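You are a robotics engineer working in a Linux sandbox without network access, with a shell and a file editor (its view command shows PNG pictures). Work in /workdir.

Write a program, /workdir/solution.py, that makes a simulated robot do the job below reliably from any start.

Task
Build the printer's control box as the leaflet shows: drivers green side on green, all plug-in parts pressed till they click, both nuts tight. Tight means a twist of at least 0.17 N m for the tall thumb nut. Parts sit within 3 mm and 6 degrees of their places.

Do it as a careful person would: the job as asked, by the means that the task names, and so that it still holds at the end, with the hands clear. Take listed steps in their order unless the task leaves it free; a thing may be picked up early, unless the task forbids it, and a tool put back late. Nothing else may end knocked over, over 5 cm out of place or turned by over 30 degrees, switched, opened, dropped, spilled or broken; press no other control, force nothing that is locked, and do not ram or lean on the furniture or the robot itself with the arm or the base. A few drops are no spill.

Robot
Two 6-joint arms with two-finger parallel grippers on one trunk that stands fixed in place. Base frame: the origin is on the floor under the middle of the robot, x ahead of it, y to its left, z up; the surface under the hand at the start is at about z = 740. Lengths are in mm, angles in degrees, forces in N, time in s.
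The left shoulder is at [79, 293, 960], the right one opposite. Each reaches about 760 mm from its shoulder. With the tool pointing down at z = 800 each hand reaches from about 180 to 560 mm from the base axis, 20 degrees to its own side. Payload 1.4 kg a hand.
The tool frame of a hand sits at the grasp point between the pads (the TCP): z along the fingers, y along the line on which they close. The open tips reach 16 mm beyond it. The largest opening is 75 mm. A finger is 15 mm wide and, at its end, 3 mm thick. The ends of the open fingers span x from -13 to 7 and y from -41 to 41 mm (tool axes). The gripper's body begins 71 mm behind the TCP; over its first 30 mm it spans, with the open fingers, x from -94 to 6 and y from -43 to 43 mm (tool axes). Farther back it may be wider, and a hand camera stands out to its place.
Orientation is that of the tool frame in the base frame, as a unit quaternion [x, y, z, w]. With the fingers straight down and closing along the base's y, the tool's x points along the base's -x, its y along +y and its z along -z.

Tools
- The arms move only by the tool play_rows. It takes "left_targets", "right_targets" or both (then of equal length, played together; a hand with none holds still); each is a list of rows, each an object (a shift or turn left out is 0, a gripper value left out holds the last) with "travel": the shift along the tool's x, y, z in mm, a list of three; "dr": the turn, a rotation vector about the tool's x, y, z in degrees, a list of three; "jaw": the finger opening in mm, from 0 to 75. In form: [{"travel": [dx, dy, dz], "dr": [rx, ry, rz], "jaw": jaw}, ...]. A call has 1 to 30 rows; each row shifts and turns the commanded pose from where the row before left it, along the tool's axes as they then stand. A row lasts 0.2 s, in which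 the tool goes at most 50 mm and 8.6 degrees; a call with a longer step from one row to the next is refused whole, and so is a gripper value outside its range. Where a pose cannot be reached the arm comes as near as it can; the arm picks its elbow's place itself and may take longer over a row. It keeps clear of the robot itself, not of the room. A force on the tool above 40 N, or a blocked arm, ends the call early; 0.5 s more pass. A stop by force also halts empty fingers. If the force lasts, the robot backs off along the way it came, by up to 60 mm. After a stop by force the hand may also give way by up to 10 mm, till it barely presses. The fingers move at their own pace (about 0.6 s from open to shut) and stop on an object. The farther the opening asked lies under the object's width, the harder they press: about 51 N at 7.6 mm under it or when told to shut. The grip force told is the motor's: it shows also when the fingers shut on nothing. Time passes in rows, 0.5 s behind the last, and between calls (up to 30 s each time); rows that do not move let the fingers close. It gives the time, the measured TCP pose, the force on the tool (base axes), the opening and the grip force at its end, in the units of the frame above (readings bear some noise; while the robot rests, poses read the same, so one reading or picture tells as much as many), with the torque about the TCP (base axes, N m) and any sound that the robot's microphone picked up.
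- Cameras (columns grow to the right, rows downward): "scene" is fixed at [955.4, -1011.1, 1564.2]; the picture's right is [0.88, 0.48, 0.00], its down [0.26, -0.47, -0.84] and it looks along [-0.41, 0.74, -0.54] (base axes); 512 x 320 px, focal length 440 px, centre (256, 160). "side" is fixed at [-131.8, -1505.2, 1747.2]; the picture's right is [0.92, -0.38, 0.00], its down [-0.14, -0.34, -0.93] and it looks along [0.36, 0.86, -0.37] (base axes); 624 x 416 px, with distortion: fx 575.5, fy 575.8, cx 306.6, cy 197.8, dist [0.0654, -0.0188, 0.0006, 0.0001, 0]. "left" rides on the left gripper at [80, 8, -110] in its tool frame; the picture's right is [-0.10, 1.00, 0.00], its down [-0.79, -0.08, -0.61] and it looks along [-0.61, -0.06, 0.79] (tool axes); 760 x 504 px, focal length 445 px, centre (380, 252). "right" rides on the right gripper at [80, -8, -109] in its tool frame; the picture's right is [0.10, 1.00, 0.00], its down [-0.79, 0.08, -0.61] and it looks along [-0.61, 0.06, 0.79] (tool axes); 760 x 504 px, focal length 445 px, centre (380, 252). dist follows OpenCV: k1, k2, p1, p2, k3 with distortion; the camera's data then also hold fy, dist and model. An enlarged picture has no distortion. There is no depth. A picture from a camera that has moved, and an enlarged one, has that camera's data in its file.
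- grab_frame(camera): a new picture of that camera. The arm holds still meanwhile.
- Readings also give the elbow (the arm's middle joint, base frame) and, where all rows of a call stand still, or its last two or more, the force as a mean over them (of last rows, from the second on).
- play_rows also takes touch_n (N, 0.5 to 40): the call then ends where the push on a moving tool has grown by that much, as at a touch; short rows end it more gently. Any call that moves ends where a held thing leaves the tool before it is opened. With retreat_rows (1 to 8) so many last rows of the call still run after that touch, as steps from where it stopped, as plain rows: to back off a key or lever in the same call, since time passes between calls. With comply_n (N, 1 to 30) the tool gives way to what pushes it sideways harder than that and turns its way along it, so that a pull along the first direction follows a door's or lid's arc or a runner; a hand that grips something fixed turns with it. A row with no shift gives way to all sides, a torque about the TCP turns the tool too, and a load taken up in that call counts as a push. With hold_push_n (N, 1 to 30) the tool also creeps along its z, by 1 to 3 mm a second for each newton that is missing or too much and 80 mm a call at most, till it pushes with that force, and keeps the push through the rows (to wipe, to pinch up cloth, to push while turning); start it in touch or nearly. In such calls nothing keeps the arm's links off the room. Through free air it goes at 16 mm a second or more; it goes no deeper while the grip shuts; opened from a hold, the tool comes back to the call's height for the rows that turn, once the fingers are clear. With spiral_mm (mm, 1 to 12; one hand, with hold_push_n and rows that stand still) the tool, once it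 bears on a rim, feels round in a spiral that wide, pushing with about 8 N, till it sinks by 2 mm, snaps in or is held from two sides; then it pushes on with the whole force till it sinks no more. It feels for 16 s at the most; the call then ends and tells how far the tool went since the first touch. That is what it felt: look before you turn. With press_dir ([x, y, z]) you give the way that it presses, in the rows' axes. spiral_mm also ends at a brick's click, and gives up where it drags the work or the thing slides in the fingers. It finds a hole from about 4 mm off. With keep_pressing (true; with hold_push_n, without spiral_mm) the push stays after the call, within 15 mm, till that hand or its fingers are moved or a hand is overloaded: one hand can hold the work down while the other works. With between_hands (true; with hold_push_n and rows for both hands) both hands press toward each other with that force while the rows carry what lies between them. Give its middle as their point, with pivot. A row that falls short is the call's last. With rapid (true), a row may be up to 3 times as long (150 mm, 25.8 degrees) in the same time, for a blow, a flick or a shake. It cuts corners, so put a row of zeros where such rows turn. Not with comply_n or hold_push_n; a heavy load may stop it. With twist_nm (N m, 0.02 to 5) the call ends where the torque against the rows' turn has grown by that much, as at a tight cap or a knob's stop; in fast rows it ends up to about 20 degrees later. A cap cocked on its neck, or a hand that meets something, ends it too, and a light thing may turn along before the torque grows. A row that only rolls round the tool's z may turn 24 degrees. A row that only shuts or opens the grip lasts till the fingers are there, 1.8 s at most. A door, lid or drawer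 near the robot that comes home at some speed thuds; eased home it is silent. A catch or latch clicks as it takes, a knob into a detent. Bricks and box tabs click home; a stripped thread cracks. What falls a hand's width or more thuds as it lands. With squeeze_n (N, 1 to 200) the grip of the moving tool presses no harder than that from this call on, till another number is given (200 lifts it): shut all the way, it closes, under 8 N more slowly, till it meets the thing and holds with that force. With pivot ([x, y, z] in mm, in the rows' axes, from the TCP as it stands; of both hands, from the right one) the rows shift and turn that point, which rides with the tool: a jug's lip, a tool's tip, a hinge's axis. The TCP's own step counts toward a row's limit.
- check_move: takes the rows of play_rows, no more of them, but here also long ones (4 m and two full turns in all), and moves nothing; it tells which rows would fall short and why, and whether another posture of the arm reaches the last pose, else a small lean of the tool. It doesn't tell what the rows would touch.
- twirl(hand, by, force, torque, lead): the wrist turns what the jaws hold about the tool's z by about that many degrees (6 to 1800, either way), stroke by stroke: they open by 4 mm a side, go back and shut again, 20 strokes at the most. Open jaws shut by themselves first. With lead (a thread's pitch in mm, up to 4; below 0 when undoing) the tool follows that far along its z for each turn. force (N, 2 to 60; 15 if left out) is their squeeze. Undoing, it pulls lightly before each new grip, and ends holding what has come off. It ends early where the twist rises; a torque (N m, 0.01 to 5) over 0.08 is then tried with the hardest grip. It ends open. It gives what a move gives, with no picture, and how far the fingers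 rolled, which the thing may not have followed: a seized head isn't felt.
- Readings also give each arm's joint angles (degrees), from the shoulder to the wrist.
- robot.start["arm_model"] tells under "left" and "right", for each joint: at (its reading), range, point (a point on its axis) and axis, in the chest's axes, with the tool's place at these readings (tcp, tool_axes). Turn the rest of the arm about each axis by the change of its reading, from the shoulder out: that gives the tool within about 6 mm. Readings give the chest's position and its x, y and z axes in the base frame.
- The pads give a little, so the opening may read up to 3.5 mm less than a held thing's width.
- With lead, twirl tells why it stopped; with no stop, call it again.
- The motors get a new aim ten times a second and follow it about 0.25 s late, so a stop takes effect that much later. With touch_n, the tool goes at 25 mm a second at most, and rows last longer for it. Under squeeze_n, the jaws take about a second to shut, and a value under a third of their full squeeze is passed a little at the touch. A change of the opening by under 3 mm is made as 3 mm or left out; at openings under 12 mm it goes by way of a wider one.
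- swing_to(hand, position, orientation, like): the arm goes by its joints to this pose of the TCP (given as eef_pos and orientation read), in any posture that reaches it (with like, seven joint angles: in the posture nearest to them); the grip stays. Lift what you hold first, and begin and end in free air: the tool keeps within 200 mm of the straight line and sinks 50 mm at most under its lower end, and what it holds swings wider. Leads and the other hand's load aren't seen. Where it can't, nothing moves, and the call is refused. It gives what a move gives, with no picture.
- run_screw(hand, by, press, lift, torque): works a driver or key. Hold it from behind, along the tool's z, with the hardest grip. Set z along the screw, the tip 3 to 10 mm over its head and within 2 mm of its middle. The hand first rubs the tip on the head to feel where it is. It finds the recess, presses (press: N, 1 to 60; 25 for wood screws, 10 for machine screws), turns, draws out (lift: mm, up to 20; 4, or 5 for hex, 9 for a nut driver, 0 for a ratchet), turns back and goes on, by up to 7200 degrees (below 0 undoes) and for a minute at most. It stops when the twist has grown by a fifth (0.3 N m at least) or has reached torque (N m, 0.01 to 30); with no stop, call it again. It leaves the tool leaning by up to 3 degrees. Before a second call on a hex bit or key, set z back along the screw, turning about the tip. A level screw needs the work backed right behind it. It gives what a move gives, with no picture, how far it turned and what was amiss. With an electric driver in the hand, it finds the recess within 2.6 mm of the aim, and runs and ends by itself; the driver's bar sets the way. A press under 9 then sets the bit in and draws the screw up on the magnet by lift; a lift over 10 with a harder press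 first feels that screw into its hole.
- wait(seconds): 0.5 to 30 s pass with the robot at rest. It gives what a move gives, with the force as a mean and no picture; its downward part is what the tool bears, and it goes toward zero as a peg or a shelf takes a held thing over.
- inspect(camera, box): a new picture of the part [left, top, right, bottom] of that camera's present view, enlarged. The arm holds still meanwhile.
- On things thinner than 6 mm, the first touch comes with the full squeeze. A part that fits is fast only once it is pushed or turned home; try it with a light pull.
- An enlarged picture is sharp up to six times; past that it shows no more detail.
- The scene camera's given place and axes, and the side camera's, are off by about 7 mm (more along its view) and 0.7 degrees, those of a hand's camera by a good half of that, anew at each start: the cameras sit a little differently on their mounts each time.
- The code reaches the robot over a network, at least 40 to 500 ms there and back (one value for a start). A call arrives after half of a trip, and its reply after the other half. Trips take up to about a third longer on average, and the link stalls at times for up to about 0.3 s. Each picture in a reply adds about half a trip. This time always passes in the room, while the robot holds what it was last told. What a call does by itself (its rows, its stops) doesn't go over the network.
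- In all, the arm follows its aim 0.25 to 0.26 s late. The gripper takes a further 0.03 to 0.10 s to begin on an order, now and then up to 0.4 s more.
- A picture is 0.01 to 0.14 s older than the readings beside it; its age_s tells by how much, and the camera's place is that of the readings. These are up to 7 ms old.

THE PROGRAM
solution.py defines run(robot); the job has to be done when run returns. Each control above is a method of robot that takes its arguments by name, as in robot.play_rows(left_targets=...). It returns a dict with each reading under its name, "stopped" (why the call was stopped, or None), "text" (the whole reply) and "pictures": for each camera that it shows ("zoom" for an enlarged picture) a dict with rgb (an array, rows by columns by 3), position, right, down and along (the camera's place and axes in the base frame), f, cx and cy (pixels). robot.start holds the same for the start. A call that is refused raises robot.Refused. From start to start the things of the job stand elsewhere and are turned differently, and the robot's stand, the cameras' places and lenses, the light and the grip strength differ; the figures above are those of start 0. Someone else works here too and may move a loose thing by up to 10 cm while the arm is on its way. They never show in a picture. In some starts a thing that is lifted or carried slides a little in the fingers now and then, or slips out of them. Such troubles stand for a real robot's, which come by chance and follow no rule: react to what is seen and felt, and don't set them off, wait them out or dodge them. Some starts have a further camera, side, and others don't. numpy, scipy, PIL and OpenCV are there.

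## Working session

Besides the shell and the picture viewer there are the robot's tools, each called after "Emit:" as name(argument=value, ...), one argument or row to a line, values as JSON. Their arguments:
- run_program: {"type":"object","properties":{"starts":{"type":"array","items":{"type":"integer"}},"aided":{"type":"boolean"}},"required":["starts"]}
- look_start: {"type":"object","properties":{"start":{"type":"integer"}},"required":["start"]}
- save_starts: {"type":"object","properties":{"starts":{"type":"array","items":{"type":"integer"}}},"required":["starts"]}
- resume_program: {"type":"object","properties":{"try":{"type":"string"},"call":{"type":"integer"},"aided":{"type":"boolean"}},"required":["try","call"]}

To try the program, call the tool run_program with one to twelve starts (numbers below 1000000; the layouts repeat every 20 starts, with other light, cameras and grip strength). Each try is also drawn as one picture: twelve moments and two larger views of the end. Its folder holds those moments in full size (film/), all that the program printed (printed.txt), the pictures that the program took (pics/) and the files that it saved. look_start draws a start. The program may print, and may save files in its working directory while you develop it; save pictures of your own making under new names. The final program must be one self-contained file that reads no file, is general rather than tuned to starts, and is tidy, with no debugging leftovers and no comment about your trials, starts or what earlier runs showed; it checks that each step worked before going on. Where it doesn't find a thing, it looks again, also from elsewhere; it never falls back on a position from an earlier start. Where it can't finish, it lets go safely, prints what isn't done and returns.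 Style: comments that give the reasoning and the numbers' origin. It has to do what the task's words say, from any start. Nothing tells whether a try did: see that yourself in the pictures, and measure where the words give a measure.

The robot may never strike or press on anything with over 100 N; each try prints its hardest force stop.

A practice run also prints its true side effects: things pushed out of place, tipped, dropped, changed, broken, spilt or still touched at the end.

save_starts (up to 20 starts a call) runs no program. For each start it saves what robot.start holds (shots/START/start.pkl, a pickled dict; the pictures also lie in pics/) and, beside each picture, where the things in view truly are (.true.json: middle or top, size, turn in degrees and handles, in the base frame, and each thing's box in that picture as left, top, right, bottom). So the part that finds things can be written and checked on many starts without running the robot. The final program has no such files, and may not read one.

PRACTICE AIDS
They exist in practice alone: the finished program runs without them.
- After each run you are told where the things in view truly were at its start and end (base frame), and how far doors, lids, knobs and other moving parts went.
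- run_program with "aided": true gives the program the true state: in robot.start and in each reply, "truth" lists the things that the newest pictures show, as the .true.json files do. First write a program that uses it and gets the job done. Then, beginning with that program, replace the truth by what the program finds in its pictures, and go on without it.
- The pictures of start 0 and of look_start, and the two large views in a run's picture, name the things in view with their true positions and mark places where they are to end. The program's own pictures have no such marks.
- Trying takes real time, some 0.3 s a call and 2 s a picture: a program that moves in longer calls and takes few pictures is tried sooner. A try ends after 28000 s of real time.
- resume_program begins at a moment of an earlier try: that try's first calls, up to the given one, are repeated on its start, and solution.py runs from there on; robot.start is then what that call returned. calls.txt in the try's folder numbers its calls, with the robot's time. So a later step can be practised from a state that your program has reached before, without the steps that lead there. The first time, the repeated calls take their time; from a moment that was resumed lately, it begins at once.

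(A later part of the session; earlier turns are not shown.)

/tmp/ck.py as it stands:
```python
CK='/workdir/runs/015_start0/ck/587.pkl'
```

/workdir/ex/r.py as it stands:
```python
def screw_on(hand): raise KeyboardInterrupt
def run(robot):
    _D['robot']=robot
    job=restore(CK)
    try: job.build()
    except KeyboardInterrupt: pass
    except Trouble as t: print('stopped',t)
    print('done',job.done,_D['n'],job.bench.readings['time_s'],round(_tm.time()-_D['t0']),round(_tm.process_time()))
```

```bash
cd /workdir; ls; wc -l src/*.py; cat mk.sh rs.sh lo.sh ed.py; ls ex
```

```text
all.txt
dev.py
devtail.py
ed.py
ev.py
ex
fake.py
kin_test.py
lg.py
lo.sh
lst.py
mk.sh
models_dev.py
mont.py
off.py
pf.py
pics
rect.py
rs.sh
runs
sh.py
shots
solution.py
src
start0
truths.py
v
   84 src/10_geometry.py
  104 src/20_arm.py
  103 src/30_shape.py
  335 src/40_vision.py
  218 src/50_parts.py
  272 src/60_hand.py
  184 src/70_search.py
  206 src/80_plan.py
  255 src/85_skills.py
  203 src/90_job.py
 1964 total
#!/bin/bash
# mk.sh [experiment]: builds solution.py from src (+ harness + experiment)
cd /workdir
if [ -z "$1" ]; then cat src/*.py | grep -v '#D$' > solution.py; else cat src/*.py devtail.py "$@" > solution.py; fi
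python -m pyflakes solution.py 2>/dev/null | head; python -c "import ast;ast.parse(open('solution.py').read())"
#!/bin/bash
# rs.sh try call [experiment]: builds a solution that resumes from that checkpoint
cd /workdir; echo "CK='/workdir/runs/$1/ck/$2.pkl'" > /tmp/ck.py; ./mk.sh /tmp/ck.py ${3:-ex/r.py}
#!/bin/bash
# lo.sh run [from [to]] [-m]: the log without (or with -m: with) the motion lines
f=$(ls -d /workdir/runs/$1)/log.txt; a=${2:-0}; b=${3:-99999}
awk -v a=$a -v b=$b -v m=$4 '$1>=a && $1<=b && (m=="-m" || $3!=".")' $f | sed 's/array//g; s/np.float64//g; s/  */ /g; s/\[ /[/g; s/ \]/]/g' | cut -c1-${W:-190}
def sub(f, old, new, n=1):
    import glob
    p=glob.glob('/workdir/src/%s*'%f)[0];s=open(p).read()
    assert s.count(old)>=1,('missing',old)
    assert n!=1 or s.count(old)==1,('many',old)
    open(p,'w').write(s.replace(old,new))
def between(f, start, end, new):
    import glob
    p=glob.glob('/workdir/src/%s*'%f)[0];s=open(p).read()
    a=s.index(start);b=s.index(end,a+1) if end else len(s)
    open(p,'w').write(s[:a]+new+s[b:])
b1.py
base.py
i1.py
i2.py
j1.py
n1.py
r.py
s1.py
s2.py
t1.py
t2.py
t3.py
t4.py
t5.py
```

```bash
cd /workdir; cat src/10_geometry.py src/20_arm.py
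```

```text
import functools
import itertools

import cv2
import numpy as np
from numpy.linalg import inv, norm
from scipy.optimize import least_squares
from scipy.spatial import ConvexHull
from scipy.spatial.transform import Rotation


# ---------------------------------------------------------------------------
# Poses: 4 x 4 matrices, millimetres and degrees
# ---------------------------------------------------------------------------

X, Y, Z = np.eye(3)


def unit(v):
    return np.asarray(v, float) / max(norm(v), 1e-9)


def turn(vector):
    """Rotation matrix of a rotation vector."""
    return cv2.Rodrigues(np.radians(np.asarray(vector, float)))[0]


def turn_of(R):
    """Rotation vector of a rotation matrix or pose."""
    return Rotation.from_matrix(R[:3, :3]).as_rotvec(degrees=True)


def pose(R=None, at=(0, 0, 0)):
    T = np.eye(4)
    if R is not None:
        T[:3, :3] = R[:3, :3]
    T[:3, 3] = at
    return T


def shift(at):
    return pose(None, at)


def spin(vector):
    return pose(turn(vector))


def carry(T, points):
    return np.asarray(points, float) @ T[:3, :3].T + T[:3, 3]


def stack(turns, places):
    poses = np.tile(np.eye(4), (len(turns), 1, 1))
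    poses[:, :3, :3], poses[:, :3, 3] = turns, places
    return poses


def carry_each(poses, points):
    return points @ np.swapaxes(poses[..., :3, :3], -1, -2) + poses[..., None, :3, 3]


def angle(a, b):
    return np.degrees(np.arccos(np.clip(unit(a) @ unit(b), -1, 1)))


def align(a, b):
    """The smallest rotation that takes direction a to direction b."""
    return turn(unit(np.cross(a, b)) * angle(a, b))


def heading(v):
    return np.degrees(np.arctan2(v[1], v[0]))


def blend(A, B, share):
    """The pose that lies this share of the way from A to B."""
    return pose(A[:3, :3] @ turn(share * turn_of(inv(A) @ B)),
                A[:3, 3] + share * (B[:3, 3] - A[:3, 3]))


def gap(A, B):
    """Distance and angle between two poses."""
    return norm(A[:3, 3] - B[:3, 3]), norm(turn_of(inv(A) @ B))


# ---------------------------------------------------------------------------
# Kinematics
# ---------------------------------------------------------------------------

TABLE = 740
DOWN = np.diag([-1.0, 1.0, -1.0])
# The arms stand on a plate. This is its upper front edge (x, z), with the margin that check_move shows.
PLATE = 160, 885


class Arm:
    """One arm, with the lengths and ranges of robot.start["arm_model"]; side is 1 (left) or -1.

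    The readings miss the true pose by some degrees. That is taken as an offset in each joint
    and a shift of the arm's foot, which calibrate() finds from pictures.
    """

    SHOULDER, UPPER, FORE, KINK, WRIST = 20, 264, 245, 60, 74
    TOOL = np.array([44, 0, 166.3])
    # The elbow stays 10 degrees short of straight and the fifth joint 10 short of its ends,
    # since the tool is hard to steer there.
    LOW = np.array([-148, -88, 24, -88, 12, -118])
    HIGH = np.array([173, 118, 175, 88, 168, 118])
    # The outermost points of the gripper's body, camera and wrist.
    HULL = np.array([[x, side * y, z] for side in (1, -1) for x, y, z in (
        (-94, 43, -65), (6, 43, -71), (98, 23, -100), (-74, 30, -190), (-14, 30, -190))])

    def __init__(self, side):
        self.side, self.foot = side, np.array([60, 300 * side, 960.0])
        self.offsets, self.foot_shift = np.zeros(6), np.zeros(3)

    def forward(self, q):
        """The pose that is read at these joint angles."""
        R, at = np.eye(3), self.foot
        for vector, link in ((-self.side * q[0] * Z, self.SHOULDER * X), (q[1] * Y, self.UPPER * Z),
                             ((q[2] - 90) * Y, self.FORE * X + self.KINK * Z), (q[3] * Y, self.WRIST * X)):
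            R = R @ turn(vector)
            at = at + R @ link
        R = R @ turn(self.side * (q[4] - 90) * Z) @ turn(-self.side * q[5] * X) @ turn(90 * Y)
        return pose(R, at + R @ self.TOOL)

    def inverse(self, T):
        """Joint angles for a read pose, or a stack of them; beyond reach the elbow comes out straight."""
        wrist = T[..., :3, 3] - T[..., :3, :3] @ self.TOOL - self.foot
        swing = np.arctan2(wrist[..., 1], wrist[..., 0])
        out = np.stack([np.cos(swing), np.sin(swing), 0 * swing], -1)
        y, z = (((v * out).sum(-1), (v * np.cross(Z, out)).sum(-1), v[..., 2])
                for v in (T[..., :3, 1], T[..., :3, 2]))
        yaw = np.arcsin(np.clip(z[1], -1, 1))
        pitch = (np.arctan2(-z[2], z[0]) + np.pi / 2) % (2 * np.pi) - np.pi / 2
        cos, sin = np.cos(pitch), np.sin(pitch)
        roll = np.arctan2(sin * y[0] + cos * y[2], np.cos(yaw) * y[1] - np.sin(yaw) * (cos * y[0] - sin * y[2]))
        far = (wrist * out).sum(-1) - self.SHOULDER - self.WRIST * cos
        high = wrist[..., 2] + self.WRIST * sin
        a, b, c = self.UPPER, np.hypot(self.FORE, self.KINK), np.hypot(far, high)
        lean = np.arctan2(far, high) - np.arccos(np.clip((a * a + c * c - b * b) / (2 * a * c), -1, 1))
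        bend = np.arccos(np.clip((c * c - a * a - b * b) / (2 * a * b), -1, 1)) + np.arctan2(self.KINK, self.FORE)
        return np.degrees(np.stack([-self.side * swing, lean, bend, pitch - lean - bend + np.pi / 2,
                                    np.pi / 2 + self.side * yaw, -self.side * roll], -1))

    def true_pose(self, q):
        return shift(self.foot_shift) @ self.forward(q + self.offsets)

    def joints(self, T):
        """The joint readings at which the tool truly has pose T."""
        return self.inverse(shift(-self.foot_shift) @ T) - self.offsets

    def nearest(self, T):
        return np.clip(self.joints(T), self.LOW - [0, 0, 6, 0, 6, 0], self.HIGH + [0, 0, 0, 0, 6, 0])

    def room(self, T):
        """How many degrees the tightest joint has left at this true pose; below 0 it is out of reach.
        A degree is worth about 3 mm, and so the room before the plate counts too."""
        q, hull = self.joints(T), carry_each(T, self.HULL)
        plate = (hull[..., ::2] - PLATE).max(-1).min(-1)
        return np.minimum(np.minimum(q - self.LOW, self.HIGH - q).min(-1), 6 + plate / 3)


def calibrate(sightings):
    """Fit both arms' errors to sightings (arm, joints, pose in the tool's frame) of one resting thing.

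    Returns how far (mm) each sighting then lies from the others.
    """
    arms = list(dict.fromkeys(arm for arm, _, _ in sightings))
    arm, q, seen = sightings[0]
    start = arm.true_pose(q) @ seen

    def misses(x):
        thing, rows, doubts = start @ shift(x[:3]) @ spin(x[3:6]), [], []
        for arm, values in zip(arms, x[6:].reshape(-1, 9)):
            arm.offsets, arm.foot_shift = values[:6], values[6:]
            # The light wrist joints err most, and with the tool down the TCP is read within some mm.
            plain = pose(DOWN, arm.foot + [350, -100 * arm.side, -160])
            doubts += [arm.offsets / [1, 1, 1, 4, 4, 4], (arm.true_pose(arm.inverse(plain)) - plain)[:3, 3] / 4]
        for arm, q, seen in sightings:
            off = inv(thing) @ arm.true_pose(q) @ seen
            rows.append(np.r_[off[:3, 3] / 1.2, turn_of(off) / 0.4])
        return np.concatenate(rows + doubts)

    x = least_squares(misses, np.zeros(6 + 9 * len(arms))).x
    x = least_squares(misses, x, loss='cauchy', f_scale=2).x
    return 1.2 * norm(misses(x)[:6 * len(sightings)].reshape(-1, 6)[:, :3], axis=1)
```

```bash
cd /workdir; cat src/30_shape.py src/40_vision.py
```

```text
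# ---------------------------------------------------------------------------
# Shapes: unions of convex, coloured solids
# ---------------------------------------------------------------------------

BLUE, PURPLE, GREEN, TEAL, ORANGE, RED, GOLD, BLACK, GREY, UNKNOWN, GLARE = range(11)


def box(colour, x, y, z, bevel=0):
    """A box; each extent is (from, to), or a width that is centred on 0. A bevel stands for round edges."""
    spans = [(-e / 2, e / 2) if np.isscalar(e) else e for e in (x, y, z)]
    corners = np.array(list(itertools.product(*spans)), float)
    if bevel:
        inward = bevel * np.sign(corners.mean(0) - corners)
        corners = np.vstack([corners + inward * (1 - axis) for axis in (X, Y, Z)])
    return colour, corners


def rod(colour, x, y, *rings, sides=16):
    """An upright round solid through rings of (diameter, z)."""
    a = np.linspace(0, 2 * np.pi, sides, endpoint=False)
    return colour, np.vstack([np.c_[x + d / 2 * np.cos(a), y + d / 2 * np.sin(a), 0 * a + z]
                              for d, z in rings])


def around(middle, width):
    return middle - width / 2, middle + width / 2


class Shape:
    """Solids as half spaces (for rays and clearances) and as points on their edges (for fitting)."""

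    def __init__(self, solids, step=1.0, upright=False):
        self.solids, self.upright = solids, upright
        planes, colours, self.first, marks = [], [], [], []
        for colour, corners in solids:
            hull = ConvexHull(corners)
            _, keep, face = np.unique(hull.equations.round(4) + 0.0, axis=0,
                                      return_index=True, return_inverse=True)
            face = face.ravel() + len(planes)
            self.first.append(len(planes))
            planes += list(hull.equations[keep])
            colours += [colour] * len(keep)
            for i, k in itertools.product(range(len(face)), range(3)):
                j = hull.neighbors[i, k]
                if i < j and face[i] != face[j]:
                    a, b = corners[np.delete(hull.simplices[i], k)]
                    length = norm(b - a)
                    n = max(1, round(length / step))
                    marks += [[*(a + (b - a) * (m + 0.5) / n), *(b - a) / length,
                               face[i], face[j], min(1, length / step)] for m in range(n)]
        self.planes = np.array(planes, np.float32)
        self.colours = np.array(colours + [UNKNOWN])
        self.owner = np.searchsorted(self.first, np.arange(len(planes)), side='right') - 1
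        marks = np.array(marks)
        self.points, self.tangents, self.weights = marks[:, :3], marks[:, 3:6], marks[:, 8]
        self.faces = marks[:, 6:8].astype(int)
        self.corners = np.vstack([corners for _, corners in solids])
        self.middle = (self.corners.min(0) + self.corners.max(0)) / 2
        self.radius = norm(self.corners - self.middle, axis=1).max()

    def cast(self, origin, rays):
        """For each ray the distance (in ray lengths) to the first face and its number, -1 for none."""
        slope = self.planes[:, :3] @ np.asarray(rays, np.float32).T
        slope[slope == 0] = 1e-9
        t = -(self.planes @ np.float32([*origin, 1]))[:, None] / slope
        entry = np.where(slope < 0, t, -np.inf)
        near = np.maximum.reduceat(entry, self.first)
        far = np.minimum.reduceat(np.where(slope > 0, t, np.inf), self.first)
        near[(near > far) | (near <= 0)] = np.inf
        solid, depth = near.argmin(0), near.min(0)
        face = np.where(self.owner[:, None] == solid, entry, -np.inf).argmax(0)
        return depth, np.where(np.isfinite(depth), face, -1)

    def clearance(self, points):
        """How far each point lies outside the shape (a lower bound; below 0 inside)."""
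        height = self.planes[:, :3] @ np.float32(points).T + self.planes[:, 3:]
        return np.maximum.reduceat(height, self.first).min(0)

    def edges(self, eye, pixel):
        """The edge points that show from eye: their numbers, the colours on both sides, and which
        side is the brighter (+1 the second, -1 the first, 0 not known).

        The sides are told by two rays, 1.5 pixels (of this angle, in radians) either way. The light
        comes from above, so on an upright shape a top is brighter than a wall of the same colour.
        """
        rays = self.points - eye
        normals = self.planes[self.faces, :3]
        facing = np.einsum('nkj,nj->nk', normals, rays) < 0
        sharp = np.einsum('nj,nj->n', normals[:, 0], normals[:, 1]) < 0.6
        ids = np.flatnonzero(facing.any(1) & (sharp | ~facing.all(1)))
        rays = rays[ids]
        side = np.cross(rays, self.tangents[ids])
        side *= (1.5 * pixel * norm(rays, axis=1) / (norm(side, axis=1) + 1e-9))[:, None]
        depth, face = self.cast(eye, np.vstack([rays, rays - side, rays + side]))
        depth, face = depth.reshape(3, -1), face.reshape(3, -1)
        one, other = self.colours[face[1]], self.colours[face[2]]
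        flush = (one == other) & (np.abs(self.planes[face[1]] - self.planes[face[2]]).max(1) < 0.05)
        shows = (depth[0] > 1 - 0.15 / norm(rays, axis=1)) & ~flush
        top = self.planes[face, 2] > 0.9
        brighter = (top[2] * 1 - top[1]) * (one == other) * (face[1:] >= 0).all(0) * self.upright
        return ids[shows], one[shows], other[shows], brighter[shows]


# ---------------------------------------------------------------------------
# Pictures and the fitting of shapes to them
# ---------------------------------------------------------------------------

# Hue, its tolerance and the least saturation of the parts' colours, as the hand cameras show them.
HUES = {BLUE: (218, 20, 0.50), PURPLE: (272, 26, 0.24), GREEN: (138, 30, 0.30), TEAL: (178, 18, 0.3),
        ORANGE: (22, 11, 0.55), RED: (5, 19, 0.3), GOLD: (44, 13, 0.38)}
# Black and grey tell less than a bright colour does, since shadows and the table look like them.
TELLING = np.float32([1] * BLACK + [0.3, 0.3, 0, 0])
# Card, hood and case have a larger radius than this, the other parts a smaller one.
LARGE = 50


def ramp(value, low, high):
    return np.clip((value - low) / (high - low), 0, 1)


def colour_scores(rgb):
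    """How well (0 to 1) each pixel fits each of the colours; the last axis counts the colours."""
    flat = np.float32(rgb).reshape(-1, 1, 3)
    hue, _, value = cv2.cvtColor(flat / 255, cv2.COLOR_RGB2HSV).reshape(-1, 3).T
    value = value * 255
    # The constant keeps the grain of dark pixels from passing for colour.
    strength = (value - flat.reshape(-1, 3).min(1)) / (value + 8)
    scores = np.ones((len(hue), 11), np.float32)
    for colour, (middle, width, least) in HUES.items():
        off = np.abs((hue - middle + 180) % 360 - 180)
        scores[:, colour] = ramp(off, 1.3 * width, 0.7 * width) * ramp(strength, 0.65 * least, 1.1 * least)
    scores[:, GREY] = ramp(strength, 0.42, 0.22)
    scores[:, BLACK] = np.maximum(scores[:, GREY], ramp(value, 40, 20)) * ramp(value, 150, 70)
    # The card's board and the hood's top may mirror the lamp, which bleaches them.
    scores[:, GLARE] = 0.7 * ramp(value, 130, 180) * ramp(strength, 0.4, 0.3) * (1 - scores[:, GREEN:TEAL + 1].max(1))
    return scores.reshape(*np.shape(rgb)[:-1], 11)


def white_of(rgb):
    """A camera's colour cast, from the nearly grey pixels (table, boards, walls) of one of its pictures."""
    pixels = np.float32(rgb[::4, ::4]).reshape(-1, 3)
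    pixels = pixels[(pixels.min(1) > 0.7 * pixels.max(1)) & (pixels.max(1) > 50) & (pixels.max(1) < 245)]
    return np.median(pixels / pixels.mean(1, keepdims=True), axis=0) if len(pixels) else np.ones(3)


class View:
    """A picture with its lens; all points are in the camera's frame (right, down, along)."""

    def __init__(self, picture, white):
        self.f, self.centre = picture['f'], np.array([picture['cx'], picture['cy']])
        rgb = np.float32(picture['rgb']) / np.float32(white)
        # An enlarged picture may lie all in shade; brighten it.
        gain = np.clip(170 / np.percentile(rgb[::8, ::8].max(2), 85), 1, 2.2)
        self.levels = [cv2.GaussianBlur(rgb * np.float32(gain), (0, 0), 0.7)]
        for _ in range(4):
            self.levels.append(cv2.pyrDown(self.levels[-1]))
        self.size = np.array(picture['rgb'].shape[1::-1])

    def pixel(self, points):
        points = np.asarray(points)
        return points[..., :2] / np.maximum(points[..., 2:], 1) * self.f + self.centre

    def ray(self, pixels):
        flat = (np.asarray(pixels, float) - self.centre) / self.f
        return np.concatenate([flat, np.ones_like(flat[..., :1])], -1)

    def holds(self, pixels, margin=3):
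        return ((pixels > margin) & (pixels < self.size - margin)).all(-1)

    def colours(self, pixels, spacing=1.0):
        """Colours on a grid of pixels, smoothed to suit the grid's spacing."""
        level = int(np.clip(np.log2(max(spacing, 1)) + 0.3, 0, 4))
        grid = np.float32((pixels - 0.5) / 2 ** level)
        return cv2.remap(self.levels[level], grid, None, cv2.INTER_LINEAR, borderMode=cv2.BORDER_REPLICATE)


def hidden(points, blockers):
    """Which points (camera frame) lie behind one of the blockers, a list of (shape, pose)."""
    behind = np.zeros(len(points), bool)
    for shape, T in blockers:
        back = inv(T)
        behind |= shape.cast(back[:3, 3], points @ back[:3, :3].T)[0] < 1
    return behind


class Outline:
    """The edges of a shape that one view should show, and the search for them in it."""

    REACH = 10

    def __init__(self, shape, T, view, blockers, most=900):
        ids, one, other, brighter = shape.edges(inv(T)[:3, 3], max(1 / view.f, 1 / 1200))
        points = carry(T, shape.points[ids])
        keep = np.flatnonzero(view.holds(view.pixel(points)) & (points[:, 2] > 20))
        keep = keep[::len(keep) // most + 1]
        keep = keep[~hidden(points[keep], blockers)]
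        self.view, self.one, self.other, self.brighter = view, one[keep], other[keep], brighter[keep]
        ids, self.large = ids[keep], shape.radius > LARGE
        self.points, self.tangents, self.weights = shape.points[ids], shape.tangents[ids], shape.weights[ids]

    def search(self, T, spread):
        """Each point's offset to its best edge (pixels), that edge's worth, and d(offset)/d(point)."""
        view, k = self.view, self.REACH
        points = carry(T, self.points)
        across = np.cross(points, self.tangents @ T[:3, :3].T)
        across /= norm(across[:, :2], axis=1, keepdims=True) + 1e-9
        spacing = max(1.0, spread / 3.5)
        steps = np.arange(-k - 2, k + 3) * spacing
        rgb = view.colours(view.pixel(points)[:, None] + across[:, None, :2] * steps[:, None], spacing)
        # Square roots even out the contrast of lit and shaded places.
        root = np.sqrt(rgb + 4)
        change = root[:, 3:-1] - root[:, 1:-3]
        contrast = norm(change, axis=2)
        scores, rows = colour_scores(rgb), np.arange(len(points))
        worth = contrast / (contrast + 0.8) * np.where(change.sum(2) * self.brighter[:, None] < 0, 0.15, 1)
        for own, across_it, part in ((self.one, self.other, slice(0, -4)), (self.other, self.one, slice(4, None))):
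            fits = scores[rows, part, own] + scores[:, part, GLARE] * (self.large & np.isin(own, (GREEN, TEAL)))[:, None]
            # The background may be anything but the bright colour that borders on it.
            stands_out = (own == UNKNOWN) & (across_it < BLACK)
            fits[stands_out] = 1 - scores[rows, part, across_it][stands_out]
            worth *= 0.15 + 0.85 * fits
        crest = np.zeros(contrast.shape, bool)
        crest[:, 1:-1] = (contrast[:, 1:-1] >= contrast[:, :-2]) & (contrast[:, 1:-1] > contrast[:, 2:])
        worth *= crest
        best = (worth * np.exp(-0.5 * (steps[2:-2] / spread) ** 2)).argmax(1).clip(1, 2 * k - 1)
        a, b, c = (contrast[rows, best + i] for i in (-1, 0, 1))
        offset = (best - k + np.clip((c - a) / (4 * b - 2 * a - 2 * c + 1e-6), -0.5, 0.5)) * spacing
        return offset, worth[rows, best] * self.weights, across * view.f / points[:, 2:]


class Fit:
    """A fitted pose. quality is the mean worth of the shape's edges there, count their number,
    agreement the share of its area that has the right colour."""

    def __init__(self, T, quality, count):
        self.T, self.quality, self.count, self.agreement = T, quality, count, 0

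    @property
    def score(self):
        return self.quality + self.agreement


def fit(shape, T, views, spread, blockers=(), doubt=(10, 10), rounds=3):
    """Slide a shape's edges onto the pictures' edges, starting from pose T in the camera's frame.

    spread is how far (mm) the edges are looked for at first; it halves down to a pixel or two.
    doubt (mm, degrees; one number each, or three each in the shape's axes) ties the pose to T
    where the pictures say little.
    """
    start = T
    stiffness = 1 / np.r_[np.ones(3) * doubt[0], np.radians(np.ones(3) * doubt[1])] ** 2
    finest = 1.5 * norm(carry(T, shape.middle)) / max(view.f for view in views)
    stages = np.geomspace(max(spread, finest), finest, 2 + int(np.log2(max(spread / finest, 1))))
    seen_at = None
    for reach in stages:
        if seen_at is None or max(gap(T, seen_at)) > 2:
            outlines = [o for o in (Outline(shape, T, view, blockers) for view in views) if len(o.points)]
            seen_at = T
        if not outlines:
            return Fit(start, 0, 0)
        for _ in range(rounds):
            rows, offsets, weights, scales = [], [], [], []
            for outline in outlines:
                distance = max(np.median(carry(T, outline.points)[:, 2]), 20)
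                pixels = max(reach * outline.view.f / distance, 1.5)
                offset, worth, slope = outline.search(T, pixels)
                slope = slope @ T[:3, :3]
                rows.append(np.c_[slope, np.cross(outline.points - shape.middle, slope)])
                offsets.append(offset)
                weights.append(worth)
                scales.append(np.full(len(offset), pixels))
            J, offset, worth, scale = (np.concatenate(a) for a in (rows, offsets, weights, scales))
            away = np.r_[carry(inv(T) @ start, shape.middle) - shape.middle, np.radians(turn_of(inv(T) @ start))]
            step = np.zeros(6)
            for _ in range(3):
                # Neighbouring points err alike, so about five of them count as one.
                w = 0.2 * worth / scale ** 2 / (1 + (2 * (offset - J @ step) / scale) ** 2)
                step = np.linalg.solve((J.T * w) @ J + np.diag(stiffness), (J.T * w) @ offset + stiffness * away)
            T = T @ shift(shape.middle + step[:3]) @ spin(np.degrees(step[3:])) @ shift(-shape.middle)
    total = sum(outline.weights.sum() for outline in outlines)
    return Fit(T, (worth * np.exp(-0.5 * (offset / scale) ** 2)).sum() / total, total)


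def overlay(shape, T, view, blockers=(), reach=0, cells=64):
    """Lay the shape's colours over the picture and slide them, by up to reach (mm), to where they agree best.

    Returns the pose there, and the share of the area that agrees, less colour that spills over.
    """
    pixels, middle = view.pixel(carry(T, shape.corners)), carry(T, shape.middle)
    margin = 0.15 * np.ptp(pixels, axis=0).max()
    low, high = np.maximum(pixels.min(0) - margin, 1), np.minimum(pixels.max(0) + margin, view.size - 1)
    if (high - low).min() < 16 or middle[2] < 20:
        return T, 0.0
    cell = np.sqrt(np.prod(high - low)) / cells
    n = int(reach * view.f / middle[2] / cell)
    grid = np.stack(np.meshgrid(*(a + cell * np.arange(-n, (b - a) // cell + 1 + n) for a, b in zip(low, high))), -1)
    scores = colour_scores(view.colours(grid, cell / 2))
    inner = grid[n:grid.shape[0] - n, n:grid.shape[1] - n]
    rays = view.ray(inner).reshape(-1, 3)
    depth, face = shape.cast(inv(T)[:3, 3], rays @ T[:3, :3])
    free = ~hidden(rays * np.minimum(depth, middle[2])[:, None], blockers)
    paint = np.eye(11, dtype=np.float32)[shape.colours[face]] * free[:, None] * TELLING
    total = max(paint.sum(), 1)
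    paint[:, GLARE] = (paint[:, GREEN] + paint[:, TEAL]) * (shape.radius > LARGE)
    paint[free & (face < 0), max(sorted({*shape.colours} & {*range(BLACK)}), key=paint.sum(0).item)] = -0.5
    paint = paint.reshape(*inner.shape[:2], 11)
    match = sum(cv2.matchTemplate(scores[..., c], paint[..., c], cv2.TM_CCORR) for c in {*shape.colours, GLARE}) / total
    slides = np.stack(np.meshgrid(*[np.arange(-n, n + 1)] * 2), -1).reshape(-1, 2)
    best = (match.ravel() - 0.03 * norm(slides, axis=1) / max(n, 1)).argmax()
    return shift([*slides[best] * cell * middle[2] / view.f, 0]) @ T, max(match.ravel()[best], 0)


def best_fit(shape, starts, views, blockers=(), doubt=(15, 15), spread=None):
    """The best of the fits from several starting poses, by edges and colours together."""
    fits = [fit(shape, T, views, spread or max(1.5, 0.04 * shape.radius), blockers, doubt) for T in starts]
    for found in fits:
        found.agreement = overlay(shape, found.T, views[0], blockers)[1]
    return max(fits, key=lambda found: found.score, default=Fit(np.eye(4), 0, 0))


def retilt(shape, found, views, blockers, doubt=(15, 15)):
    """A small part looks much alike tilted one way or the other, so try tilts all round the line of sight;
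    or, if it is in doubt by 8 degrees or more about one axis only, about that."""
    middle, free = carry(found.T, shape.middle), np.ones(3) * doubt[1] >= 8
    axes = [side * axis for axis in found.T[:3, :3].T[free] for side in (1, -1)]
    if free.all():
        axes = [align(Z, middle) @ turn(degrees * Z) @ X for degrees in range(0, 360, 60)]
    starts = [shift(middle) @ spin(degrees * axis) @ shift(-middle) @ found.T for degrees in (18, 36) for axis in axes]
    other = best_fit(shape, starts, views, blockers, doubt if not free.all() else (15, 15))
    return other if other.score > found.score + (0.03 if free.all() else 0.08) else found


def sweep(shape, T, view, blockers, reach, count=4):
    """A large shape has many edges side by side, and a fit may catch on the wrong ones. So try every shift up
    to reach (mm), at some distances and turns; return the poses with the most edges on the picture's."""
    outline = Outline(shape, T, view, blockers, 400)
    if not len(outline.points):
        return []
    middle = carry(T, outline.points.mean(0))
    cell = 0.7 * view.f / middle[2]
    n = int(reach / 0.7) + 1
    grid = np.stack(np.meshgrid(*(np.arange(size // cell) * cell for size in view.size)), -1)
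    root = np.sqrt(view.colours(grid, cell) + 4)
    dx, dy = (cv2.Sobel(root, -1, *order) / 4 for order in ((1, 0), (0, 1)))
    maps = []
    for a in np.arange(8) * np.pi / 8:
        contrast = norm(np.cos(a) * dx + np.sin(a) * dy, axis=2)
        line = np.zeros((3, 3), np.uint8)
        line[1 + round(np.sin(a)), 1 + round(np.cos(a))] = line[1 - round(np.sin(a)), 1 - round(np.cos(a))] = 1
        worth = contrast / (contrast + 0.8) * (contrast >= cv2.dilate(contrast, line))
        maps.append(np.pad(cv2.GaussianBlur(worth, (0, 0), 1), n))
    windows = np.lib.stride_tricks.sliding_window_view(np.array(maps), (2 * n + 1,) * 2, (1, 2))
    across = np.cross(carry(T, outline.points), outline.tangents @ T[:3, :3].T)
    ways = np.int32(np.round(np.arctan2(across[:, 1], across[:, 0]) * 8 / np.pi)) % 8
    found, steps = [], int(reach / 2.6)
    for farther, yaw in itertools.product(np.arange(-steps, steps + 1) * 1.5, np.arange(-2.4, 2.5, 0.6)):
        P = shift(middle + farther * unit(middle)) @ spin(yaw * T[:3, 2]) @ shift(-middle) @ T
        u, v = np.clip(np.int32(np.round(view.pixel(carry(P, outline.points)) / cell)), 0, np.array(grid.shape[1::-1]) - 1).T
        score = np.tensordot(outline.weights, windows[ways, v, u], 1)
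        for peak in np.flatnonzero((score == cv2.dilate(score, np.ones((5, 5)))) & (score > 0.9 * score.max())):
            row, column = divmod(peak, 2 * n + 1)
            found.append((score[row, column], shift([0.7 * (column - n), 0.7 * (row - n), 0]) @ P))
    best = []
    for _, P in sorted(found, key=lambda item: -item[0]):
        if len(best) < count and all(max(gap(P, other)) > 2.5 for other in best):
            best.append(P)
    return best


def track(shape, T, views, blockers, reach, doubt):
    """Find a shape that is within reach (mm) of pose T and turned about as there."""
    if shape.radius < LARGE:
        slid = overlay(shape, T, views[0], blockers, reach)[0]
        found = best_fit(shape, [slid] if gap(slid, T)[0] < 0.7 else [slid, T], views, blockers, doubt)
        return retilt(shape, found, views, blockers, doubt)
    starts = sweep(shape, T, views[0], blockers, reach) + [fit(shape, T, views, 4, blockers, doubt).T]
    return best_fit(shape, starts, views, blockers, doubt, spread=1.2)


def sphere(n):
    """n directions spread evenly (a Fibonacci spiral)."""
    i = np.arange(n)
    z = 1 - (2 * i + 1) / n
    a = i * np.pi * (3 - np.sqrt(5))
    return np.c_[np.sqrt(1 - z * z) * np.cos(a), np.sqrt(1 - z * z) * np.sin(a), z]


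class Templates:
    """Coarse colour maps of a shape from 240 sides (13 degrees apart), to find it in any attitude."""

    CELLS, SLIDE = 28, 7
    SIDES = [align(d, Z) for d in sphere(240)]

    def __init__(self, shape, rolls=24):
        self.shape, self.rolls, self.maps = shape, np.arange(rolls) * 360 / rolls, {}
        self.cell = 2 * shape.radius / self.CELLS
        self.colours = sorted(set(shape.colours) - {GREY, UNKNOWN})

    def side(self, i):
        if i not in self.maps:
            far, R = 12 * self.shape.radius, self.SIDES[i]
            ticks = (np.arange(2 * self.CELLS) + 0.5 - self.CELLS) * self.cell / 2
            rays = np.stack(np.broadcast_arrays(ticks, ticks[:, None], far), -1).reshape(-1, 3)
            colour = self.shape.colours[self.shape.cast(self.shape.middle - far * R[2], rays @ R)[1]]
            fine = (colour == np.array(self.colours)[:, None]) * TELLING[self.colours, None]
            self.maps[i] = np.float32(fine.reshape(-1, self.CELLS, 2, self.CELLS, 2).mean((2, 4)).ravel())
        return self.maps[i]

    def guesses(self, view, place, allowed=None, count=8):
        """The most likely poses near place (camera frame), as (score, pose), best first.

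        allowed tells from a stack of rotations which of them can be.
        """
        ticks = (np.arange(self.CELLS + 2 * self.SLIDE) + 0.5 - self.CELLS / 2 - self.SLIDE) * self.cell
        flat = np.stack(np.broadcast_arrays(ticks, ticks[:, None], 0), -1)
        found = []
        for roll in self.rolls:
            axes = align(Z, place) @ turn(Z * roll)
            turns = axes @ np.array(self.SIDES)
            sides = np.flatnonzero(allowed(turns)) if allowed else np.arange(len(turns))
            if not len(sides):
                continue
            pixels = view.pixel(place + flat @ axes.T)
            scores = colour_scores(view.colours(pixels, self.cell * view.f / norm(place)))[..., self.colours]
            scores = (scores - 0.4) * view.holds(pixels, 0)[..., None]
            windows = np.lib.stride_tricks.sliding_window_view(scores, (self.CELLS,) * 2, (0, 1))
            match = windows.reshape((2 * self.SLIDE + 1) ** 2, -1) @ np.array([self.side(i) for i in sides]).T
            for k in np.argsort(-match.max(0))[:12]:
                row, column = divmod(match[:, k].argmax(), 2 * self.SLIDE + 1)
                middle = place + axes @ [column - self.SLIDE, row - self.SLIDE, 0] * self.cell
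                found.append((match[:, k].max(), pose(turns[sides[k]], middle) @ shift(-self.shape.middle)))
        best = []
        for score, T in sorted(found, key=lambda item: -item[0]):
            if len(best) < count and all(gap(T, other)[1] > 24 for _, other in best):
                best.append((score, T))
        return best
```

```bash
cd /workdir; cat src/50_parts.py
```

```text
# ---------------------------------------------------------------------------
# The gripper and the parts. Sizes that the task doesn't give are measured in enlarged pictures.
# ---------------------------------------------------------------------------

TIP = 16
# A finger's cross sections: z, least x, and the inner and outer y beyond half the opening.
SECTIONS = [(TIP, -4.8, -0.2, 1.9), (14.8, -6.3, -0.2, 2.4), (7, -13.1, 0, 3.8), (-10, -28, 0.5, 6.8),
            (-34.5, -51, 2.4, 17.2), (-58, -94, 5.6, 27.4), (-71, -94, 5.6, 27.4)]


def finger_solids(opening, play=0):
    """Both fingers in the tool's frame; with play, all that they sweep in opening by that much a side."""
    rings = [[[x, opening / 2 + y, z] for x in (least, 5.8 if z == TIP else 6.84 + z / 97) for y in (inner, outer + play)]
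             for z, least, inner, outer in SECTIONS]
    return [(BLACK, np.vstack(rings[a:b]) * [1, side, 1])
            for side in (1, -1) for a, b in ((0, 3), (2, 4), (3, 5), (4, 7))]


@functools.lru_cache(None)
def fingers(opening):
    """The fingers and their rail, as the cameras see them."""
    return Shape(finger_solids(opening) + [box(BLACK, (-94, 16), 150, (-100, -64))], step=2)


@functools.lru_cache(None)
def gripper(opening, play=0):
    """Fingers, body, wrist and camera, for clearances. Its skin is a cloud of points, each with the
    slack that it needs: an error of aim grows with the distance from the fingertips."""
    solids = finger_solids(opening, play) + [box(BLACK, (-94, 6), 86, (-170, -71)),
                                             box(BLACK, (6, 64), 30, (-135, -100)),
                                             box(BLACK, (62, 98), 46, (-128, -92))]
    shape = Shape(solids, step=50)
    skin = [(a + b) / 2 for _, corners in solids for a, b in itertools.combinations_with_replacement(corners, 2)]
    skin = np.array(skin)
    away = norm(skin - TIP * Z, axis=1) - opening / 2
    keep = np.unique((skin / (1.5 + 0.15 * away[:, None])).round() * 1000 + (away[:, None] // 12), axis=0,
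                     return_index=True)[1]
    shape.skin, shape.slack = skin[keep], 0.08 * np.maximum(away[keep] - 10, 0)
    return shape


class Grasp:
    """The tool's pose in a part's frame, the part's width there, and how far the fingertips overlap it."""

    def __init__(self, T, width, depth=4, cost=0):
        self.T, self.width, self.depth, self.cost = T, width, depth, cost

    def likeness(self, other):
        """From 0 to 1: how far the fingers come to the same spots, and from the same side."""
        near = norm(carry(self.T, 12 * Z) - carry(other.T, 12 * Z)) < 4
        return (abs(self.T[:3, 1] @ other.T[:3, 1]) > 0.8) * (0.7 * near + 0.3 * (gap(self.T, other.T)[1] < 35))


class Kind:
    """What is known of one kind of part. In its own frame it stands as it does when built in.

    colours, area  tell its spot in a picture (mm2).
    grips          are (closing axis, width, point between the pads, how far the tips pass it, cost).
    foot, entry    a corner of what has to find its holes, and how high the part rests if that misses.
    twins, mimics  are turns that change nothing, and turns that change little.
    handed         it would go in either way round, but only one is right.
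    bulk           is a coarse shape for clearances.
    lean           is how far (degrees) the tool may lean in setting the part in its place.
    phases         are the turns about its axis in which a lobed, otherwise round part may show.
    least          is the edge quality that a true fit has at the least; more edges, more chance hits.
    """

    def __init__(self, name, solids, colours, area, grips, foot=(0, 0, 0), entry=0, twins=(), mimics=(),
                 handed=False, bulk=None, lean=33, phases=(0,), least=0.25, step=1, upright=False):
        self.name, self.colours, self.area, self.grips = name, colours, area, grips
        self.feet, self.entry = np.array([[x, y, 1] for x in (-1, 1) for y in (-1, 1)]) * foot, entry
        self.twins, self.mimics, self.handed = [np.eye(4), *twins], mimics, handed
        self.lean, self.least = lean, least
        self.looks = [Shape([(colour, carry(spin(degrees * Z), corners)) for colour, corners in solids], step, upright)
                      for degrees in phases]
        self.shape = self.looks[0]
        self.bulk = Shape(bulk or solids, step=3)
        self.templates = Templates(self.shape)
        self.small = bool(self.shape.radius < LARGE)

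    def accepts(self, found):
        return found.quality > self.least and found.agreement > 0.48 and found.count > 20

    def pinched(self, grasp):
        """The grasp as the shut pads leave it: they centre the part and line it up."""
        T = grasp.T @ shift(12 * Z)
        axis = max((*np.eye(3), *-np.eye(3)), key=lambda axis: axis @ T[:3, 1])
        point = next(point for _, width, point, _, _ in self.grips if width == grasp.width)
        T = pose(align(T[:3, 1], axis) @ T[:3, :3], T[:3, 3] + axis * ((point - T[:3, 3]) @ axis))
        return Grasp(T @ shift(-12 * Z), grasp.width, grasp.depth)

    def grasps(self):
        """Each grip from all sides, 15 degrees apart, where the fingers touch nothing else of the part."""
        found = []
        for (axis, width, point, depth, cost), side, degrees in itertools.product(self.grips, (1, -1), range(0, 360, 15)):
            along = turn(axis * degrees) @ np.roll(axis, 1)
            T = pose(np.c_[np.cross(side * axis, along), side * axis, along], point) @ shift([-1, 0, depth - TIP])
            hand = gripper(width + 1)
            if min(self.bulk.clearance(carry(T, hand.skin + Z)).min(),
                   hand.clearance(carry(inv(T), self.bulk.points) - Z).min()) > 0:
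                found.append(Grasp(T, width, depth, cost))
        return found


def flip(axis, height=0):
    """Half a turn about an axis through (0, 0, height)."""
    return shift(height * Z) @ spin(180 * axis) @ shift(-height * Z)


ROWS = ((-6.35, GREEN), (6.35, BLACK))
BAYS = (-42, -14, 14, 42)
HOLES = list(itertools.product((-59, 59), (-35, 35)))
STUDS = (-86, 86)

# The small parts have their origin where they meet their socket's top.
DRIVER = Kind(
    'motor driver',
    [box(PURPLE, 15.45, 20.3, (2.46, 4.08)), box(BLUE, 12.95, 13.87, (4.1, 6.1))]
    + [box(BLUE, around(2.99 * k, 1), 13.87, (6.1, 16.9)) for k in range(-2, 3)]
    + [box(colour, around(x, 2.75), 20.3, z) for x, colour in ROWS for z in ((0, 2.46), (4.08, 4.64))]
    + [box(GOLD, around(x, 0.73), around(2.54 * (k - 3.5), 0.73), (-6.05, 0)) for x, _ in ROWS for k in range(8)],
    (BLUE, PURPLE), (40, 2000),
    [(X, 12.95, (0, 0, 12), 4, 0), (Y, 13.87, (0, 0, 12), 4, 0), (X, 15.45, (0, 0, 0), 4.5, 0), (Y, 20.3, (0, 0, 0), 4.5, 0)],
    foot=(6.35, 8.9, -6.05), entry=6.05, mimics=[flip(Z)], handed=True,
    bulk=[box(BLUE, 12.95, 13.87, (4.1, 16.9)), box(PURPLE, 15.45, 20.3, (0, 4.6)), box(GOLD, 13.4, 18.5, (-6.05, 0))])

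TERMINAL = Kind(
    'terminal block',
    [box(ORANGE, 21.8, 11.1, (0, 14.05), 0.65),
     (ORANGE, np.vstack([box(0, 20.35, 7.1, (-6.55, 0))[1], box(0, 19.3, 6.05, (-7.55, 0))[1][::2]]))]
    + [box(GREY, around(5.08 * (k - 1.5), 3.44), around(y, 0.2), around(5.53, 5.2)) for k in range(4) for y in (-5.55, 5.55)]
    + [rod(GREY, 5.08 * (k - 1.5), 0, (3.4, 13.95), (3.4, 14.15), sides=12) for k in range(4)],
    (ORANGE,), (60, 1200),
    [(X, 21.8, (0, 0, 9.5), 4, 0), (Y, 11.1, (0, 0, 9.5), 4, 0), (X, 21.8, (0, 0, 0), 4, 0), (Y, 11.1, (0, 0, 0), 4, 1)],
    foot=(9.7, 3, -7.55), entry=7.55, twins=[flip(Z)], mimics=[flip(X, 3.25)],
    bulk=[box(ORANGE, 21.8, 11.1, (0, 14.05)), box(ORANGE, 20.35, 7.1, (-7.55, 0))])

FUSE = Kind(
    'fuse',
    [box(RED, 19, 5, (0, 12.4), 0.4)] + [box(GREY, around(x, 5.3), 0.7, (-6.55, 0)) for x in (-4.68, 4.68)],
    (RED,), (25, 700),
    # Held by its faces it shows edge-on to the camera, which then can't tell how it leans.
    [(X, 19, (0, 0, 8), 3, 0), (X, 19, (0, 0, 1), 3, 0), (Y, 5, (0, 0, 8.5), 3.5, 14), (Y, 5, (0, 0, 1), 3, 15),
     (Z, 18.95, (0, 0, 2.9), 3, 24)],
    foot=(7.3, 0, -6.55), entry=6.55, twins=[flip(Z)], mimics=[flip(X, 6.2)],
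    bulk=[box(RED, 19, 5, (0, 12.4)), box(GREY, 14.7, 0.7, (-6.55, 0))])

# The knob has ten lobes; every other one of them together make a convex solid.
KNOB = np.array([turn((lobe + a) * Z) @ [11.5 + 0.5 * np.cos(np.radians(10 * a)) - bevel, 0, z]
                 for lobe in range(0, 360, 72) for a in (-9, -4, 4, 9) for bevel, z in ((0.5, 31), (0, 31.5), (0, 41), (1, 42))])
NUT = Kind(
    'thumb nut',
    [rod(GOLD, 0, 0, (13, 0), (14, 0.5), (14, 32), sides=24), (GREY, KNOB), (GREY, KNOB @ turn(36 * Z)),
     rod(BLACK, 0, 0, (7, -0.1), (7, 42.1))],
    (GOLD,), (60, 1000),
    [(axis, width, (0, 0, z), depth, 0) for axis in (X, Y) for width, z, depth in ((14, 7, 5), (14, 21, 5), (24, 36, 6))],
    entry=9, twins=[spin(degrees * Z) for degrees in range(30, 360, 30)], mimics=[spin(12 * Z), spin(24 * Z)],
    bulk=[rod(GOLD, 0, 0, (14, 0), (14, 31), sides=12), rod(GREY, 0, 0, (24, 31), (24, 42), sides=12)],
    lean=9, phases=(0, -12, 12))

# The card has its origin on top of its board. A thin plate on each socket draws the socket's mouth.
SOCKETS = ([(colour, bay + x, 22, 4.2, 22, 2.5, 20.5) for bay in BAYS for x, colour in ROWS]
           + [(ORANGE, -38, -22, 24.2, 11.2, 22.2, 9.2), (BLACK, 38, -20, 21.3, 7.9, 16.7, 3.2)])
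SOCKET_TOP = 8.5
CARD = Kind(
    'card',
    [box(GREEN, 128, 80, (-1.6, 0))]
    + [box(colour, around(x, w), around(y, d), (0, SOCKET_TOP - 0.06)) for colour, x, y, w, d, _, _ in SOCKETS]
    + [box(colour, around(x, w), around(y, d), (8.3, SOCKET_TOP)) for colour, x, y, _, _, w, d in SOCKETS]
    + [rod(GREY, bay, 22, (6.1, 4.9), (6.1, 5.2)) for bay in BAYS]
    + [box(BLACK, around(3.14 * k, 1.24), around(-12, 19.7), (0, 15.9)) for k in range(-3, 4)]
    + [rod(GREY, x, y, (4.4, -0.1), (4.4, 0.06), sides=12) for x, y in HOLES],
    (GREEN,), (2500, 20000),
    [(X, 20.1, (0, -12, 9), 4, 0), (Y, 19.7, (0, -12, 9), 4, 3)],
    foot=(59, 35, -1.6), entry=6,
    bulk=[box(GREEN, 128, 80, (-1.6, 0)), box(BLACK, 101, around(22, 22), (0, SOCKET_TOP)),
          box(BLACK, 20.1, around(-12, 19.7), (0, 15.9))]
    + [box(colour, around(x, w), around(y, d), (0, SOCKET_TOP)) for colour, x, y, w, d, _, _ in SOCKETS[-2:]],
    lean=48, least=0.3, step=1.5)

HOOD = Kind(
    'hood',
    [box(TEAL, 144, 96, (0, 34), 0.6), box(BLACK, 40, 40, (32, 46), 1.4), rod(GREY, 0, 0, (11.6, 45.9), (11.6, 46.1))]
    + [box(BLACK, around(side * x, 2), 60, (33.9, 34.1)) for side in (-1, 1) for x in range(34, 59, 6)]
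    + [rod(TEAL, x, 0, (22, 0), (22, 6), sides=24) for x in STUDS],
    (TEAL,), (4000, 40000),
    [(axis, 40, (0, 0, z), 3, cost + more) for axis, cost in ((X, 0), (Y, 3)) for z, more in ((39, 0), (41.5, 1))],
    foot=(86, 0, 0), entry=15, twins=[flip(Z)],
    bulk=[box(TEAL, 144, 96, (0, 34)), box(BLACK, 40, 40, (34, 45.5)), box(TEAL, 194, 22, (0, 6))],
    lean=48, least=0.36, step=2, upright=True)

# The case has its origin on the table, and is known by its yellow bar.
RIM = 14
CASE = Kind(
    'case',
    [box(GREY, 144, 96, (2, 6)), box(GOLD, 60, (-57, -48), (2, 12), 0.4)]
    + [box(GREY, 144, (45 * s, 48 * s), (6, RIM)) for s in (-1, 1)]
    + [box(GREY, (69 * s, 72 * s), 90, (6, RIM)) for s in (-1, 1)]
    + [box(GREY, (72 * s, 98 * s), 24, (2, RIM)) for s in (-1, 1)]
    + [rod(UNKNOWN, x, 0, (6, RIM), (6, 28), (4, 29)) for x in STUDS]
    + [rod(GREY, x, y, (8, 6), (8, 12)) for x, y in HOLES]
    + [rod(GOLD, x, y, (3.15, 12), (3.15, 16.5), (1.5, 18), sides=12) for x, y in HOLES],
    (GOLD,), (200, 1500),
    [(Y, 24, (x, 0, 9), 4, 0) for x in (-88, 88)],
    bulk=[box(BLACK, 144, (-57, 48), (0, RIM)), box(BLACK, 196, 24, (0, RIM))]
    + [box(GREY, around(x, 6), 6, (RIM, 29)) for x in STUDS],
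    lean=48, least=0.38, step=1.5, upright=True)

# The leaflet's steps in their order: which part goes on which, and its seat there.
CARD_SEAT, HOOD_SEAT, NUT_SEATS = shift(13.6 * Z), shift(RIM * Z), [shift([x, 0, 6]) for x in STUDS]
STEPS = ([(CARD, CASE, CARD_SEAT)]
         + [(DRIVER, CARD, shift([bay, 22, SOCKET_TOP])) for bay in BAYS]
         + [(TERMINAL, CARD, shift([-38, -22, SOCKET_TOP])), (FUSE, CARD, shift([38, -20, SOCKET_TOP]))]
         + [(HOOD, CASE, HOOD_SEAT)]
         + [(NUT, HOOD, seat) for seat in NUT_SEATS])
```

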